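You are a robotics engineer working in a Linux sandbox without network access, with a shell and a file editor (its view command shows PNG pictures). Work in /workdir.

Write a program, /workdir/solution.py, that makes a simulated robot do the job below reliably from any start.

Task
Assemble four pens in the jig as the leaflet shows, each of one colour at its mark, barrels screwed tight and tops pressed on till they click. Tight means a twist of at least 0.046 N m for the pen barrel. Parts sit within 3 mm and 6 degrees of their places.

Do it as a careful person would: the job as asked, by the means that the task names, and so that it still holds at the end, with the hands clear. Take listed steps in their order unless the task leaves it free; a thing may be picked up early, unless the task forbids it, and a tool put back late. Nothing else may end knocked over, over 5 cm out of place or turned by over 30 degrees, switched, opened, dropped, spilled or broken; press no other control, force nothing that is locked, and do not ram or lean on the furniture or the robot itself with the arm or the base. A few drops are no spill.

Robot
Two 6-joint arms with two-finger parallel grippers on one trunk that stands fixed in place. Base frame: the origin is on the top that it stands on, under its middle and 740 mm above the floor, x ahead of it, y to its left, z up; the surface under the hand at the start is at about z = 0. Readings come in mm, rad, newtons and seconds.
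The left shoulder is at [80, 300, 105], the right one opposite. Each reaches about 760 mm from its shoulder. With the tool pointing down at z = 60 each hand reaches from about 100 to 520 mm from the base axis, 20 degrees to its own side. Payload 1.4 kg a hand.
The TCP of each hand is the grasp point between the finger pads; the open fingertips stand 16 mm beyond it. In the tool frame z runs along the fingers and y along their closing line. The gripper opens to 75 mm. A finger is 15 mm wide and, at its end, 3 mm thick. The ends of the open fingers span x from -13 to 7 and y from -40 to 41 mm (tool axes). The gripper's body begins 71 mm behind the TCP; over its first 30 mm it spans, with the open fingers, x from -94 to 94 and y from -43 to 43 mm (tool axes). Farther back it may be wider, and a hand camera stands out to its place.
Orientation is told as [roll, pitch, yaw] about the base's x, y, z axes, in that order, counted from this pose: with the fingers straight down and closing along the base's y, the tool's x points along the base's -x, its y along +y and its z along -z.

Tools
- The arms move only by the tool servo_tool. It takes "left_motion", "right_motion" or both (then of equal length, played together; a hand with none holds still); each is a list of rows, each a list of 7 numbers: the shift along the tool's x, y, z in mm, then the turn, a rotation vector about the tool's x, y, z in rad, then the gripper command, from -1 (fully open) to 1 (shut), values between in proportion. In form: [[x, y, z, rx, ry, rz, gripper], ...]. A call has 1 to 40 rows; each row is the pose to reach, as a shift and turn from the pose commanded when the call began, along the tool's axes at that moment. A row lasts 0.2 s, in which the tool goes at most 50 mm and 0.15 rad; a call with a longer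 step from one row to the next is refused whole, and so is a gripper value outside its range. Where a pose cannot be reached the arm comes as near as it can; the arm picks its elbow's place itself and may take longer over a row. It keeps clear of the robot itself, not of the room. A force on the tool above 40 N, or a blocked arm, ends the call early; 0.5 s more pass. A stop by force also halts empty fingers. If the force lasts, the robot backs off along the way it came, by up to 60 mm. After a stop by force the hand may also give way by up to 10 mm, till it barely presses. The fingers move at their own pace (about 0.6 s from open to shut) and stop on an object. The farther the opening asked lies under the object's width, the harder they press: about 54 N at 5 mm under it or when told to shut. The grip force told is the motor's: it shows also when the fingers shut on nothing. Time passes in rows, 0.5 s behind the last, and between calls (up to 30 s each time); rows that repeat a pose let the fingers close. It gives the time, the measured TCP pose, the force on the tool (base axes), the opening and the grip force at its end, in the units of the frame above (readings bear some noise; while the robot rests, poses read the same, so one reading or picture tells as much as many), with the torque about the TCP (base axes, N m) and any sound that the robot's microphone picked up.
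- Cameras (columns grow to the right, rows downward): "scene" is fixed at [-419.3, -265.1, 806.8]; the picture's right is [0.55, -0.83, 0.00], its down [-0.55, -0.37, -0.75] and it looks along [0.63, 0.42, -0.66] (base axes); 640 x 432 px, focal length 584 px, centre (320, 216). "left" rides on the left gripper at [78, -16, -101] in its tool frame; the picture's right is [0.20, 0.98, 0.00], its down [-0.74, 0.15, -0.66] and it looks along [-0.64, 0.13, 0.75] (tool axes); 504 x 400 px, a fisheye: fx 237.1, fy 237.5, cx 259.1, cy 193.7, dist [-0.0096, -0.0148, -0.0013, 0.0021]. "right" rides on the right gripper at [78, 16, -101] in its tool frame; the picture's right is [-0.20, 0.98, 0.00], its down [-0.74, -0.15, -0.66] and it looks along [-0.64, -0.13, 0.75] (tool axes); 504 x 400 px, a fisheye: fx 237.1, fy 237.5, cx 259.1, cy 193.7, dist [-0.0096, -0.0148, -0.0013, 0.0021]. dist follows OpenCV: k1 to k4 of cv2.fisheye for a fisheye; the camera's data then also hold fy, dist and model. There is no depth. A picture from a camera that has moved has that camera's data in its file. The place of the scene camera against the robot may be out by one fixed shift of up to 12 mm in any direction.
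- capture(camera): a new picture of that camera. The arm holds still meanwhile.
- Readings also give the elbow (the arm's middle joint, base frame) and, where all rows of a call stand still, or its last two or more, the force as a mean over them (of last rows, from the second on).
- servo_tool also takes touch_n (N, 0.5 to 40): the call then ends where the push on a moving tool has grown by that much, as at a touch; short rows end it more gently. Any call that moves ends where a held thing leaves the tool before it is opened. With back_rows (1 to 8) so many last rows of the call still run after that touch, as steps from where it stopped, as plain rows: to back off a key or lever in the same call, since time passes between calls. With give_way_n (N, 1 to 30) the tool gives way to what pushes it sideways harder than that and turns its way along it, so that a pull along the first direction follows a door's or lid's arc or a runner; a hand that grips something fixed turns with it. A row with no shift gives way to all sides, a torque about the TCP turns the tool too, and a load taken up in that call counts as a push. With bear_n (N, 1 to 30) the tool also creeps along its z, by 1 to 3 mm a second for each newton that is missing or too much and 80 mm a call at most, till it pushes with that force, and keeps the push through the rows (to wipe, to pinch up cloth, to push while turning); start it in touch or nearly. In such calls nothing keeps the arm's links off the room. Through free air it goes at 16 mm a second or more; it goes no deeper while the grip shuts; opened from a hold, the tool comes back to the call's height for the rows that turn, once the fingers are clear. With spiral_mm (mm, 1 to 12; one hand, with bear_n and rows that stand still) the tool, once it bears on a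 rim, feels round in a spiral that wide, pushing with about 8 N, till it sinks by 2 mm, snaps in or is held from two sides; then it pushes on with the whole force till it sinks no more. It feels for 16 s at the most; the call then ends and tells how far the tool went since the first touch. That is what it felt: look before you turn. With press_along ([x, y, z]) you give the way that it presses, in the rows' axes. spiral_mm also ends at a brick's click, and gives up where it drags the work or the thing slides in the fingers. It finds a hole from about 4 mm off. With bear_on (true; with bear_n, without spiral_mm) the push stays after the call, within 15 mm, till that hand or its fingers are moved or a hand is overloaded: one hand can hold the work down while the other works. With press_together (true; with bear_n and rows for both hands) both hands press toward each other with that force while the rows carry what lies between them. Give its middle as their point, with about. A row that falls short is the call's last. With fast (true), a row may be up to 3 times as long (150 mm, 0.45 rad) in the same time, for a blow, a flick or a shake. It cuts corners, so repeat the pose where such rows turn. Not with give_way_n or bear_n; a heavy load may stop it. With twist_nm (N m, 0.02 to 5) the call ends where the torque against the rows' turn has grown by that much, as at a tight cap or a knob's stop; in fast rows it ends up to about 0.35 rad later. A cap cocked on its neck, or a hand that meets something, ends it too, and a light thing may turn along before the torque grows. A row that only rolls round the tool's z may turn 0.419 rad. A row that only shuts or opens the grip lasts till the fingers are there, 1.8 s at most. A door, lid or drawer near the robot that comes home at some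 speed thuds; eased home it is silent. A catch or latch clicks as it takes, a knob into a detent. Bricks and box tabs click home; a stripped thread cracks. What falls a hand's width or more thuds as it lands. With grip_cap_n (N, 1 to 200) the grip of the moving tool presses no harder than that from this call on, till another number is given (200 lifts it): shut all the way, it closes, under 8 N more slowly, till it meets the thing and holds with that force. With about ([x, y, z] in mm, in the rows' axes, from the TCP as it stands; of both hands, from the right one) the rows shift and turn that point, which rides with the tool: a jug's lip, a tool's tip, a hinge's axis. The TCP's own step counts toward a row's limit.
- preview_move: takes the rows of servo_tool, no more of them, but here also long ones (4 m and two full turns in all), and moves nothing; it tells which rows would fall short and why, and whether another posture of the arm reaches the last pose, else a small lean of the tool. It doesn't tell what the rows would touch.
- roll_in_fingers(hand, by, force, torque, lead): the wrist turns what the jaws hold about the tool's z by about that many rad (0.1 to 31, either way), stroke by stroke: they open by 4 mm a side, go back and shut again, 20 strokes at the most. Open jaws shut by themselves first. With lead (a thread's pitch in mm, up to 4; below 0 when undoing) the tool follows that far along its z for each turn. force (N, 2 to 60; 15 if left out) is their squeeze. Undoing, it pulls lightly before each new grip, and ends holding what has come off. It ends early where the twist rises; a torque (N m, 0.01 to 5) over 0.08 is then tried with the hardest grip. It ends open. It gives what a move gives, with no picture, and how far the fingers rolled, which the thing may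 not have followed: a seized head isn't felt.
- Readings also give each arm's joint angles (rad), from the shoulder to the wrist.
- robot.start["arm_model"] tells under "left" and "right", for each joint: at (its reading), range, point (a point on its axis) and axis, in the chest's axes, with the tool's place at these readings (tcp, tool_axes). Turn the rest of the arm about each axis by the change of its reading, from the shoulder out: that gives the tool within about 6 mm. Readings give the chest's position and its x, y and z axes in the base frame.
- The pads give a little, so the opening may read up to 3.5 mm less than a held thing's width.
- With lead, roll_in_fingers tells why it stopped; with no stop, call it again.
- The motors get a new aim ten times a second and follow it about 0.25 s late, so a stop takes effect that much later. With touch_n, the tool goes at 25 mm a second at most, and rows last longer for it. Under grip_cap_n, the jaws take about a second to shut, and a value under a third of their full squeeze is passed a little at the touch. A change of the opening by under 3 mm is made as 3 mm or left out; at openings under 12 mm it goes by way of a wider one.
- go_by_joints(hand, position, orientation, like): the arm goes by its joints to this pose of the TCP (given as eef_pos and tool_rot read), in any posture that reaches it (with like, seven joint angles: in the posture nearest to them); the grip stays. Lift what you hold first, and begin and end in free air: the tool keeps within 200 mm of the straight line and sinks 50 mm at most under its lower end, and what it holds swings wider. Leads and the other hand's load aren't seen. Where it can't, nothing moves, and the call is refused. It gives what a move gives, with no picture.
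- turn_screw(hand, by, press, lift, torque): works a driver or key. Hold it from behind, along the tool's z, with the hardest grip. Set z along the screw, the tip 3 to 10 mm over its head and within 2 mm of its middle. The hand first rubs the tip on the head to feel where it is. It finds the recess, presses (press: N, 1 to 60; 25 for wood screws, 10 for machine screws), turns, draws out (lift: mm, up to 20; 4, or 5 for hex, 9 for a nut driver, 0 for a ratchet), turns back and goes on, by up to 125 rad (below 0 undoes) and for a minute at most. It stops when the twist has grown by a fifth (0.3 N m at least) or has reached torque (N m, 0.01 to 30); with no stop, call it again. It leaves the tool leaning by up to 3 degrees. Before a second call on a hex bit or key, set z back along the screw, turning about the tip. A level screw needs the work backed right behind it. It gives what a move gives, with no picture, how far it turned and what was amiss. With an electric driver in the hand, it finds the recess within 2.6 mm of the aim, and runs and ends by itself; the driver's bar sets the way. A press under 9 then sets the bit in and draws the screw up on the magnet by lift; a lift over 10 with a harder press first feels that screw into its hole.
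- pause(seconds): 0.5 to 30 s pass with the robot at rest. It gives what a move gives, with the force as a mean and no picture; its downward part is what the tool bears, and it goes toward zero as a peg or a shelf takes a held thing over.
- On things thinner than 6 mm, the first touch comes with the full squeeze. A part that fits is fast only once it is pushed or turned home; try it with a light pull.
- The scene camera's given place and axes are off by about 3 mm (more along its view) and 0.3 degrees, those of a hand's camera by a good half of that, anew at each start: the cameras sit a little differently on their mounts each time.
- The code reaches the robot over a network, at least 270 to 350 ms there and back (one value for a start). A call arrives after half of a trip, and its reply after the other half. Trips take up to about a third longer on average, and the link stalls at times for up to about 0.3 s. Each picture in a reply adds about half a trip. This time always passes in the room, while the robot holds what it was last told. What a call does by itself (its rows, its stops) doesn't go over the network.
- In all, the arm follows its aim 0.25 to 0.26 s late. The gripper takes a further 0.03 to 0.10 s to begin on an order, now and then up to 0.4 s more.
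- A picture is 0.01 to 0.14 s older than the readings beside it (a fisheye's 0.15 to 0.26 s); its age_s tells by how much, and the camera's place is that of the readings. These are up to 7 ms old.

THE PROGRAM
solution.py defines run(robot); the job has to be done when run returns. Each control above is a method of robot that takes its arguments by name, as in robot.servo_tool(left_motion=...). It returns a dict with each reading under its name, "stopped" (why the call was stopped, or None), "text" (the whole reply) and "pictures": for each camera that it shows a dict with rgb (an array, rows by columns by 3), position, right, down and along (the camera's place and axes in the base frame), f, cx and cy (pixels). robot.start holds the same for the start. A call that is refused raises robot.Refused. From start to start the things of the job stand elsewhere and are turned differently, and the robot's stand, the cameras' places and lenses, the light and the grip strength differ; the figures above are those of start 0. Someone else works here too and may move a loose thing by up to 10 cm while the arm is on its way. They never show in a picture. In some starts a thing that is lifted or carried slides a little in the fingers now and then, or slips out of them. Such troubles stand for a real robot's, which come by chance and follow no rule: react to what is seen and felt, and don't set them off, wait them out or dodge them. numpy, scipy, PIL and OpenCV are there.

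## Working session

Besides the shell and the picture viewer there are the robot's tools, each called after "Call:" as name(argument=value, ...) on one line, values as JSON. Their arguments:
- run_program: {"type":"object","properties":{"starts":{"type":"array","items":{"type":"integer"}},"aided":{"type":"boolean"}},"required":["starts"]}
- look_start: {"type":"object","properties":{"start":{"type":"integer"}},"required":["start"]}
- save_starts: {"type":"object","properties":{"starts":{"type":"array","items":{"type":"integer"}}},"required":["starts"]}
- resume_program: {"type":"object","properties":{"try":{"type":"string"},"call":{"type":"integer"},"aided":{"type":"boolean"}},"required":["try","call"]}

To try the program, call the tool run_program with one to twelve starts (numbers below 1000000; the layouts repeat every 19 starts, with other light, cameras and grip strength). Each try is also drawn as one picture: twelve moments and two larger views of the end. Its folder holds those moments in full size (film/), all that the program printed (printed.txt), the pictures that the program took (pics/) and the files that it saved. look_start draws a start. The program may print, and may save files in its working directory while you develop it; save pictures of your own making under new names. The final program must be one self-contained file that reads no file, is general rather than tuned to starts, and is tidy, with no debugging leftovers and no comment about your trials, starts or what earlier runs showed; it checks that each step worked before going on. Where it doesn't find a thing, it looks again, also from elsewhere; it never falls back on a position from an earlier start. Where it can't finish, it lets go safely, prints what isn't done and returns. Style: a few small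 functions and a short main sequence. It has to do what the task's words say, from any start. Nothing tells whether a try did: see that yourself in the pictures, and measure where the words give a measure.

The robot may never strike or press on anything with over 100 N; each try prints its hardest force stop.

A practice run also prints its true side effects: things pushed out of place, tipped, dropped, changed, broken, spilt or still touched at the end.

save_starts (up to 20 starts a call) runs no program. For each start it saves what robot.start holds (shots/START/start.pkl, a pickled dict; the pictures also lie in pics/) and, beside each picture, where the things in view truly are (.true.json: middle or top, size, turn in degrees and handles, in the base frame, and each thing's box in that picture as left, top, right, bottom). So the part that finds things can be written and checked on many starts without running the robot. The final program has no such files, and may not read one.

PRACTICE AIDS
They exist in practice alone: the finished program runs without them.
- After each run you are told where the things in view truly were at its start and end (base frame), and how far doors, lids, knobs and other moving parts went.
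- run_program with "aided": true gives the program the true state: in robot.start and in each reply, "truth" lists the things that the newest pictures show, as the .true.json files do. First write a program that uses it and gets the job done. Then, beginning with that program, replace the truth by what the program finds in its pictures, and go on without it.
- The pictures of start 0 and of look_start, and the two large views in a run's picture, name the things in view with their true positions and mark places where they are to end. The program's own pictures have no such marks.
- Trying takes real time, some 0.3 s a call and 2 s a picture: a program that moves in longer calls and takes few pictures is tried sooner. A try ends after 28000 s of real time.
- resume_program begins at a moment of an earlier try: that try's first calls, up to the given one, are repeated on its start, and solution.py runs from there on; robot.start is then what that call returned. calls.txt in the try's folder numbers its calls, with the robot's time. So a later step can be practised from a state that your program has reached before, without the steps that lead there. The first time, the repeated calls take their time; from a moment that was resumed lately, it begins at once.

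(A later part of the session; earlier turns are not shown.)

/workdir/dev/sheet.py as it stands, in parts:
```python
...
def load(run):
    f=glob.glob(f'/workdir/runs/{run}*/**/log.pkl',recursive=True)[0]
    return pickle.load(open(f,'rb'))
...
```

View /tmp/a.png

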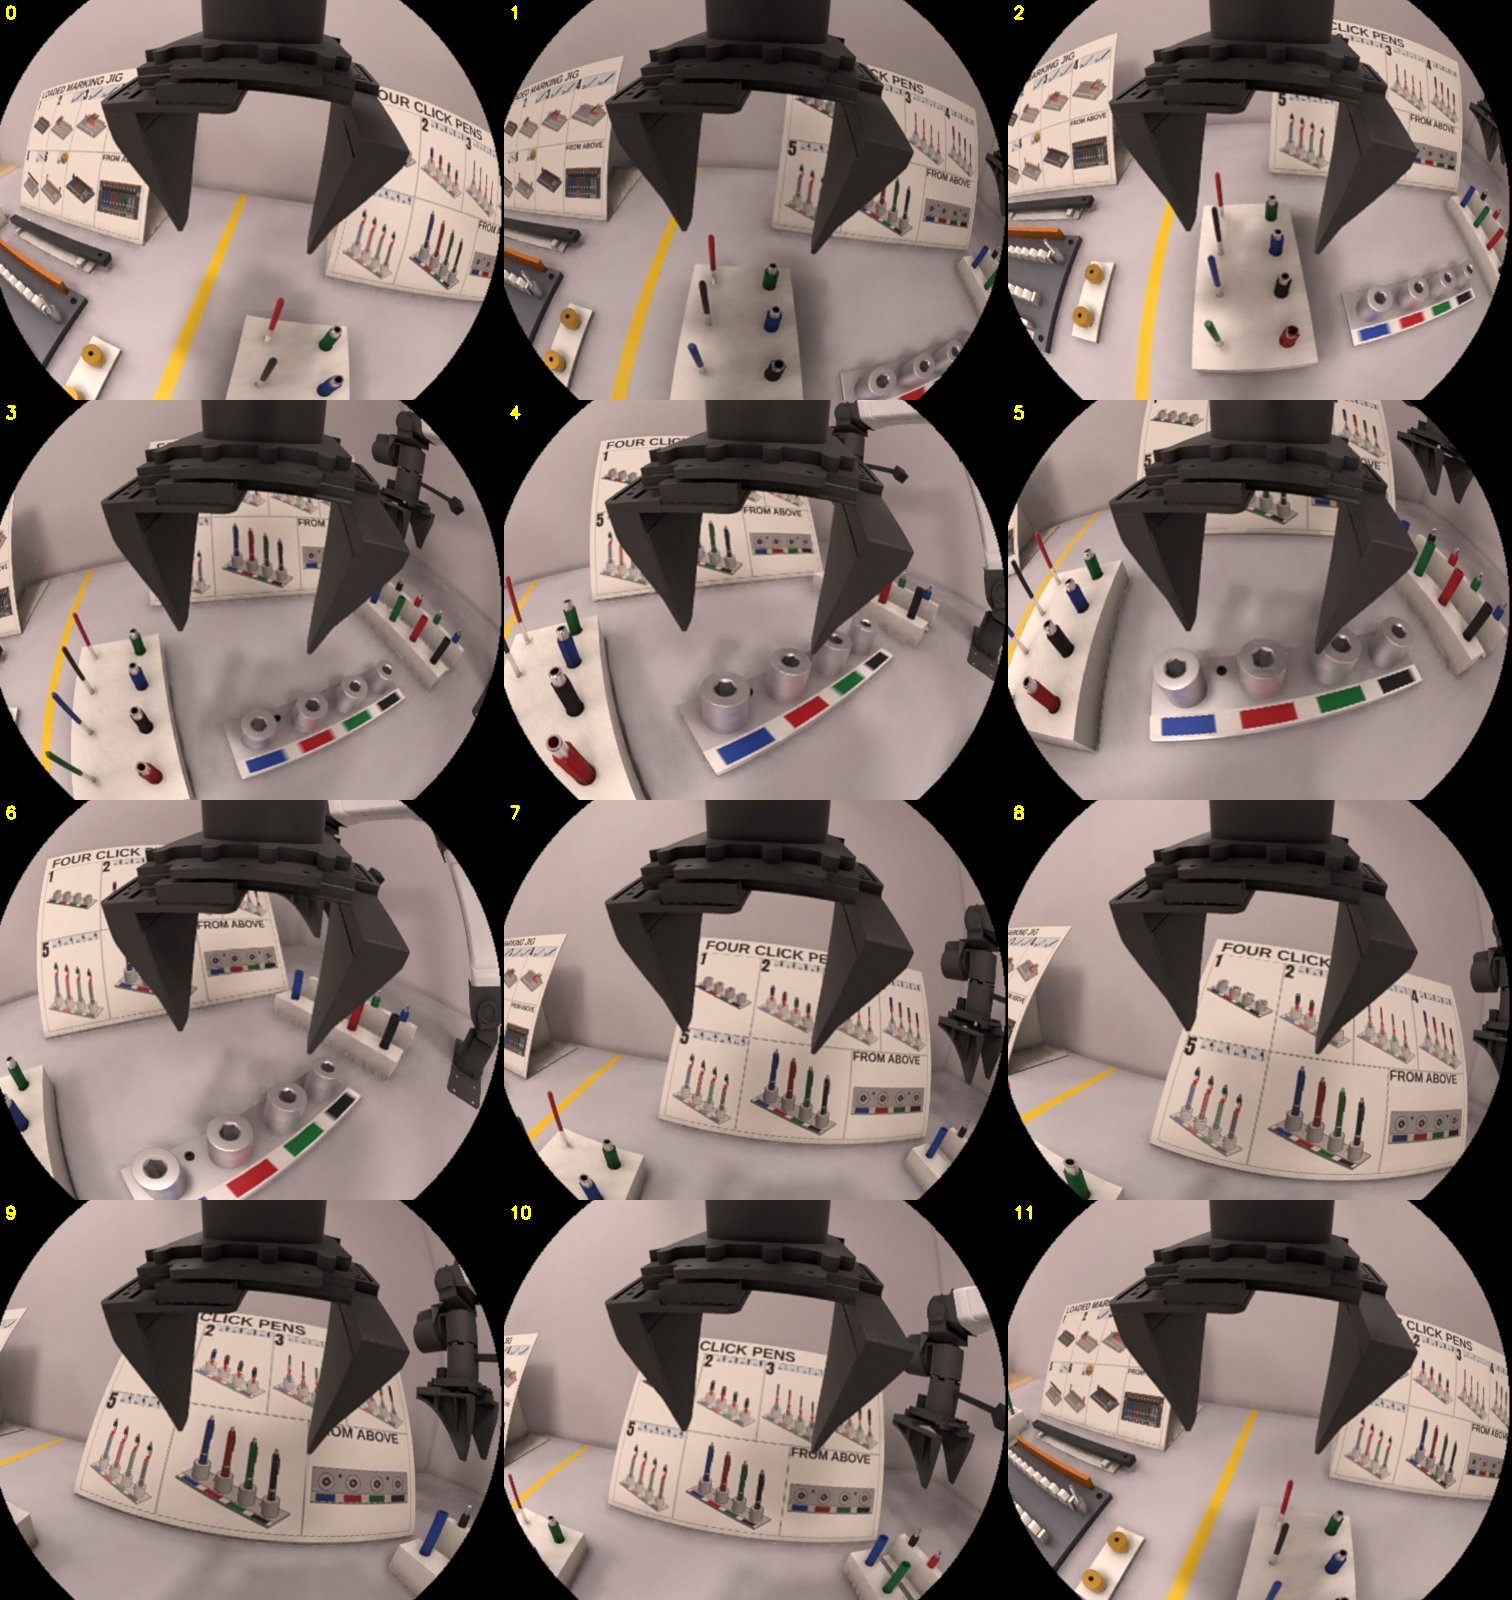

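View /tmp/b.png

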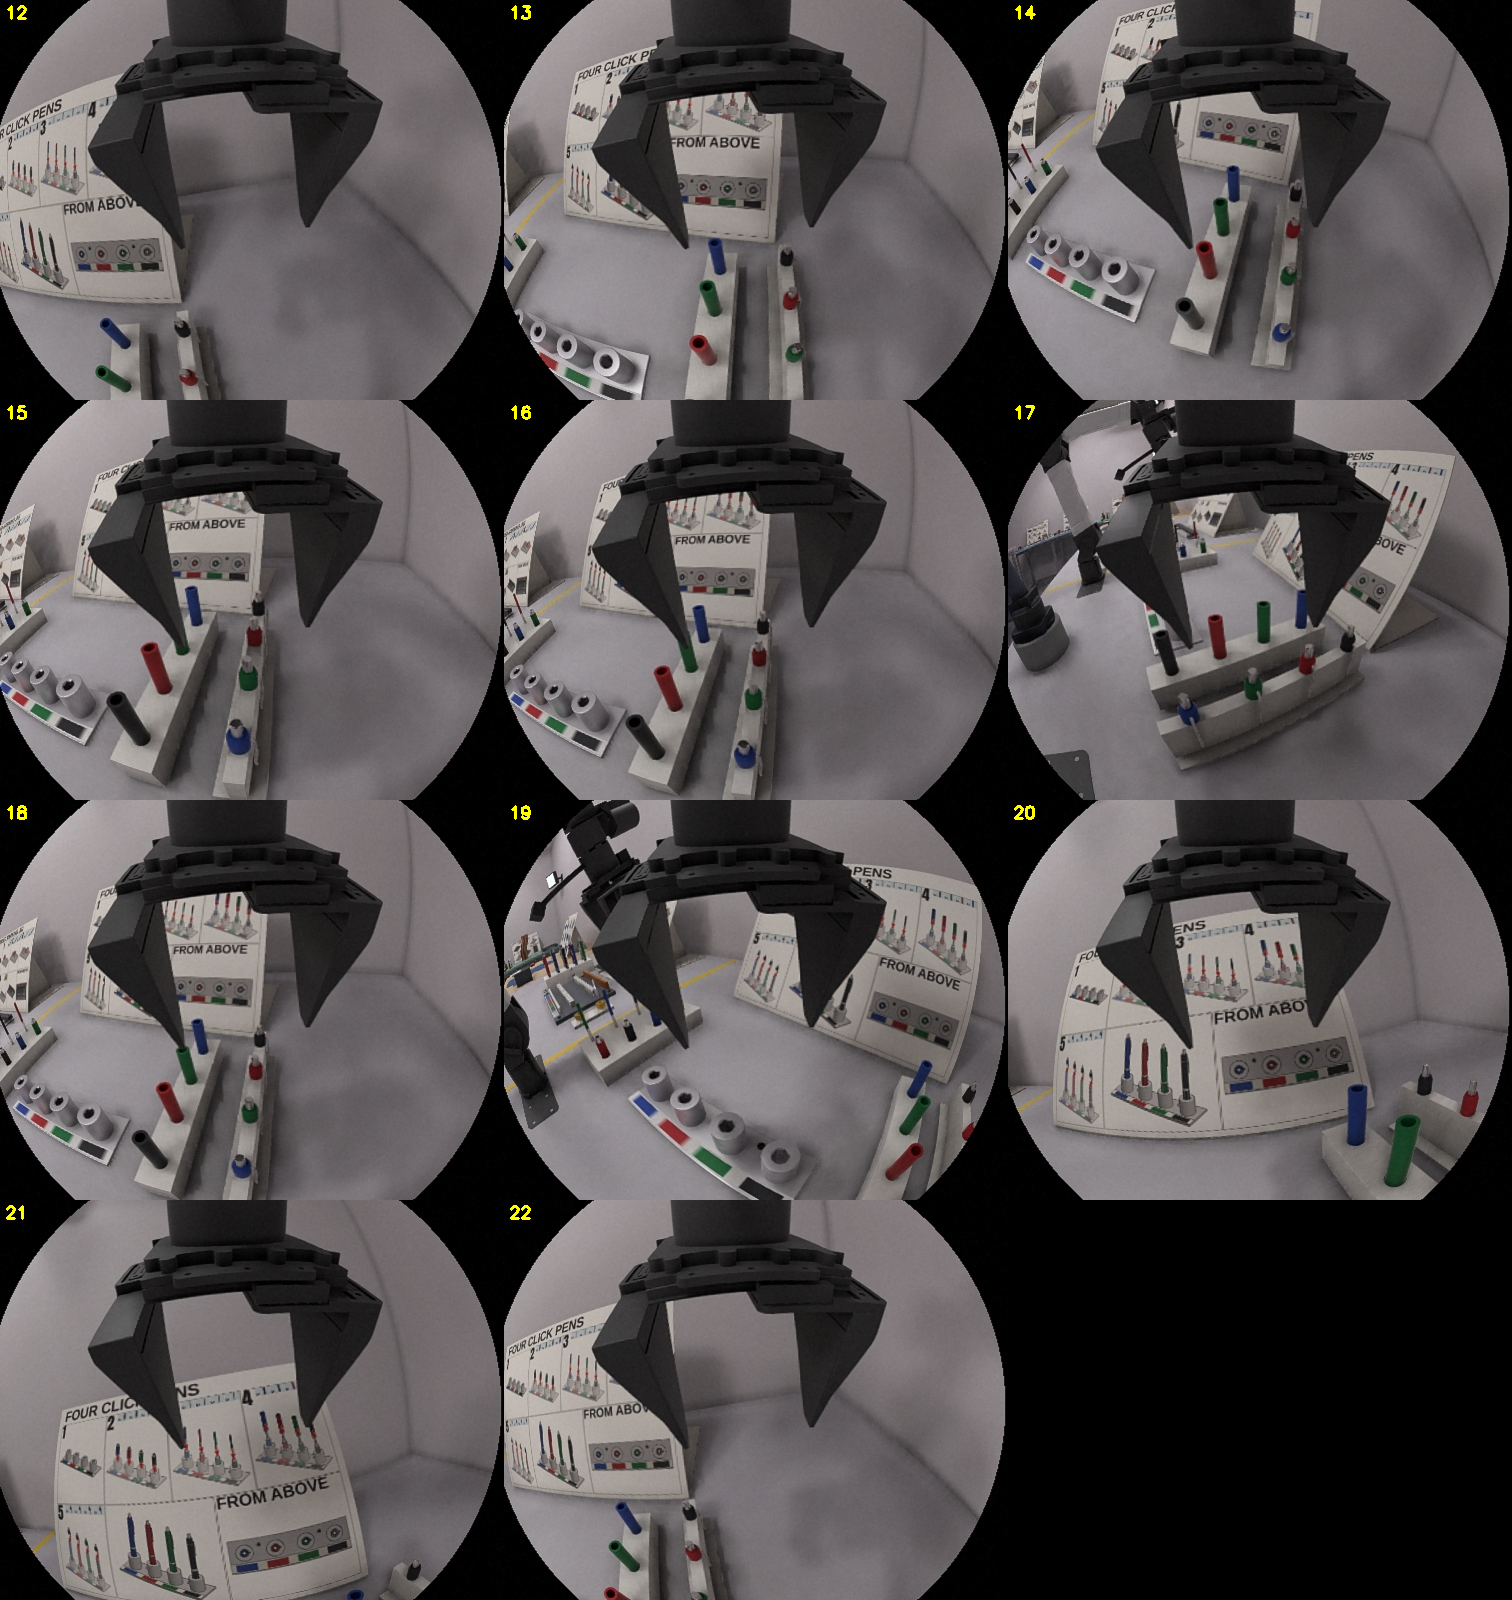

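```bash
cd /workdir/dev; cat a4.py | head -20; cat ../shots/0/pics/000_left.json; echo; cat ../shots/0/pics/*scene.true.json | head -c 1500; echo; python3 - <<'E'
import json,glob
for s in range(19):
    seen={}
    for f in glob.glob(f'/workdir/shots/{s}/pics/*.true.json'):
        d=json.load(open(f))
        for t in (d if isinstance(d,list) else d.get('things',[])):
            if 'pen' not in t['name'] and 'refill' not in t['name']: seen[t['name']]={k:v for k,v in t.items() if k not in('name','box')}
    print(s,seen)
E
```

```text
from m2 import *;from base import *;from z import crop,gam
np.set_printoptions(suppress=True,linewidth=200)
def toolview(d,h,pic=None):
    v=View(pic or d['pictures'][h]);Rm=Rot.from_euler('xyz',d[h+'_tool_rot']).as_matrix()@R0
    v.C=Rm.T@(v.C-d[h+'_eef_pos']);v.R=Rm.T@v.R;v.C0,v.R0=v.C.copy(),v.R.copy();return v
if __name__=='__main__':
    ims=[]
    for h in ('left','right'):
      for s in range(12):
        v=toolview(pickle.load(open(f'../shots/{s}/start.pkl','rb')),h);row=[]
        for y in (-39,39):
            u=v.px(np.array([0,y,16.]));c=cv2.getRectSubPix(v.rgb,(25,25),tuple(map(float,u)))
            c=gam(cv2.resize(c,None,fx=5,fy=5,interpolation=cv2.INTER_CUBIC),.6);cv2.circle(c,(62,62),2,(255,0,0),-1);row.append(c)
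        ims.append(np.hstack(row))
    sheet(ims,6)
    L=load('004');P=pics(L);d=[e for e in L if e['kind']=='go'][-1]['d']
    V=[toolview(d,'left',P[k][1]) for k in (-6,-4,-2,-1)];W=[75,38,15,0]
    def tri(pts,sg):
        f=lambda X:np.concatenate([v.px(X+[0,sg*w/2,0])-(np.array([503,399])-((np.array(p)-o+.5)/2.3-.5+[90,60])) for v,w,p,o in zip(V,W,pts,([0,0],[782,0],[0,483],[782,483])) if p])
        r=least_squares(f,[0,0,0.]);return r.x.round(1),np.abs(r.fun).max().round(1)
{"position": [319.9, 279.7, 218.5], "right": [-0.2063, 0.9784, -0.0131], "down": [0.7403, 0.1648, 0.6518], "along": [0.6398, 0.1248, -0.7583], "f": 237.1, "cx": 259.1, "cy": 193.7, "fy": 237.5, "dist": [-0.0096, -0.0148, -0.0013, 0.0021], "model": "fisheye", "age_s": 0.234}
{"time_s": 0.0, "things": [{"name": "pen grip", "centre": [305.0, 205.0, 33.0], "size": [13.0, 15.0, 60.0], "yaw": -90.0, "tilt": 0, "foot_top_z": [3.0, 63.0], "box": [321, 211, 329, 227]}, {"name": "ink refill", "centre": [254.0, 264.0, 52.0], "size": [6.0, 6.0, 98.0], "yaw": -90.0, "tilt": 1, "foot_top_z": [3.0, 101.0], "box": [283, 200, 287, 229]}, {"name": "pen grip", "centre": [205.0, 205.0, 33.0], "size": [13.0, 15.0, 60.0], "yaw": -80.0, "tilt": 0, "foot_top_z": [3.0, 63.0], "box": [292, 240, 300, 257]}, {"name": "ink refill", "centre": [354.0, 264.0, 52.0], "size": [6.0, 6.0, 98.0], "yaw": -90.0, "tilt": 1, "foot_top_z": [3.0, 101.0], "box": [313, 173, 316, 202]}, {"name": "pen grip", "centre": [355.0, 205.0, 33.0], "size": [13.0, 15.0, 60.0], "yaw": -70.0, "tilt": 0, "foot_top_z": [3.0, 63.0], "box": [335, 197, 342, 213]}, {"name": "pen grip", "centre": [255.0, 205.0, 33.0], "size": [13.0, 15.0, 60.0], "yaw": -60.0, "tilt": 0, "foot_top_z": [3.0, 63.0], "box": [307, 225, 314, 242]}, {"name": "ink refill", "centre":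 [304.0, 264.0, 52.0], "size": [6.0, 6.0, 98.0], "yaw": -90.0, "tilt": 1, "foot_top_z": [3.0, 101.0], "box": [298, 186, 302, 215]}, {"name": "pen barrel", "centre": [355.0, -160.0, 38.0], "size": [14.0, 14.0, 70.0], "yaw": -90.0, "tilt": 0, "foot_top_z": [3.0, 73.0], "box": [508, 264, 521, 287]}, {"name": "pen top", "centre": [205.0, -232.0, 42.0], "size": [17.0, 13.0, 54.0], "yaw": -90.0, "tilt": 0, "foot_top_z": [15.0, 69.0], "box": [519, 345, 531, 370]},
0 {'large thumb nut': {'centre': [280.0, 430.0, 16.0], 'size': [25.0, 25.0, 15.0], 'yaw': 90.0, 'tilt': 0, 'foot_top_z': [8.0, 23.0]}}
1 {'large thumb nut': {'centre': [280.0, 430.0, 16.0], 'size': [25.0, 25.0, 15.0], 'yaw': 90.0, 'tilt': 0, 'foot_top_z': [8.0, 23.0]}}
2 {}
3 {'large thumb nut': {'centre': [170.0, 430.0, 16.0], 'size': [25.0, 25.0, 15.0], 'yaw': 90.0, 'tilt': 0, 'foot_top_z': [8.0, 23.0]}, 'leaflet': {'centre': [491.0, -51.0, 133.0], 'size': [420.0, 193.0, 265.0], 'yaw': -87.0, 'tilt': 0, 'foot_top_z': [0.0, 265.0]}}
4 {}
5 {}
6 {}
7 {}
8 {}
9 {}
10 {}
11 {}
12 {}
13 {}
14 {'large thumb nut': {'centre': [280.0, 430.0, 16.0], 'size': [25.0, 25.0, 15.0], 'yaw': 90.0, 'tilt': 0, 'foot_top_z': [8.0, 23.0]}}
15 {}
16 {}
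17 {}
18 {}
```

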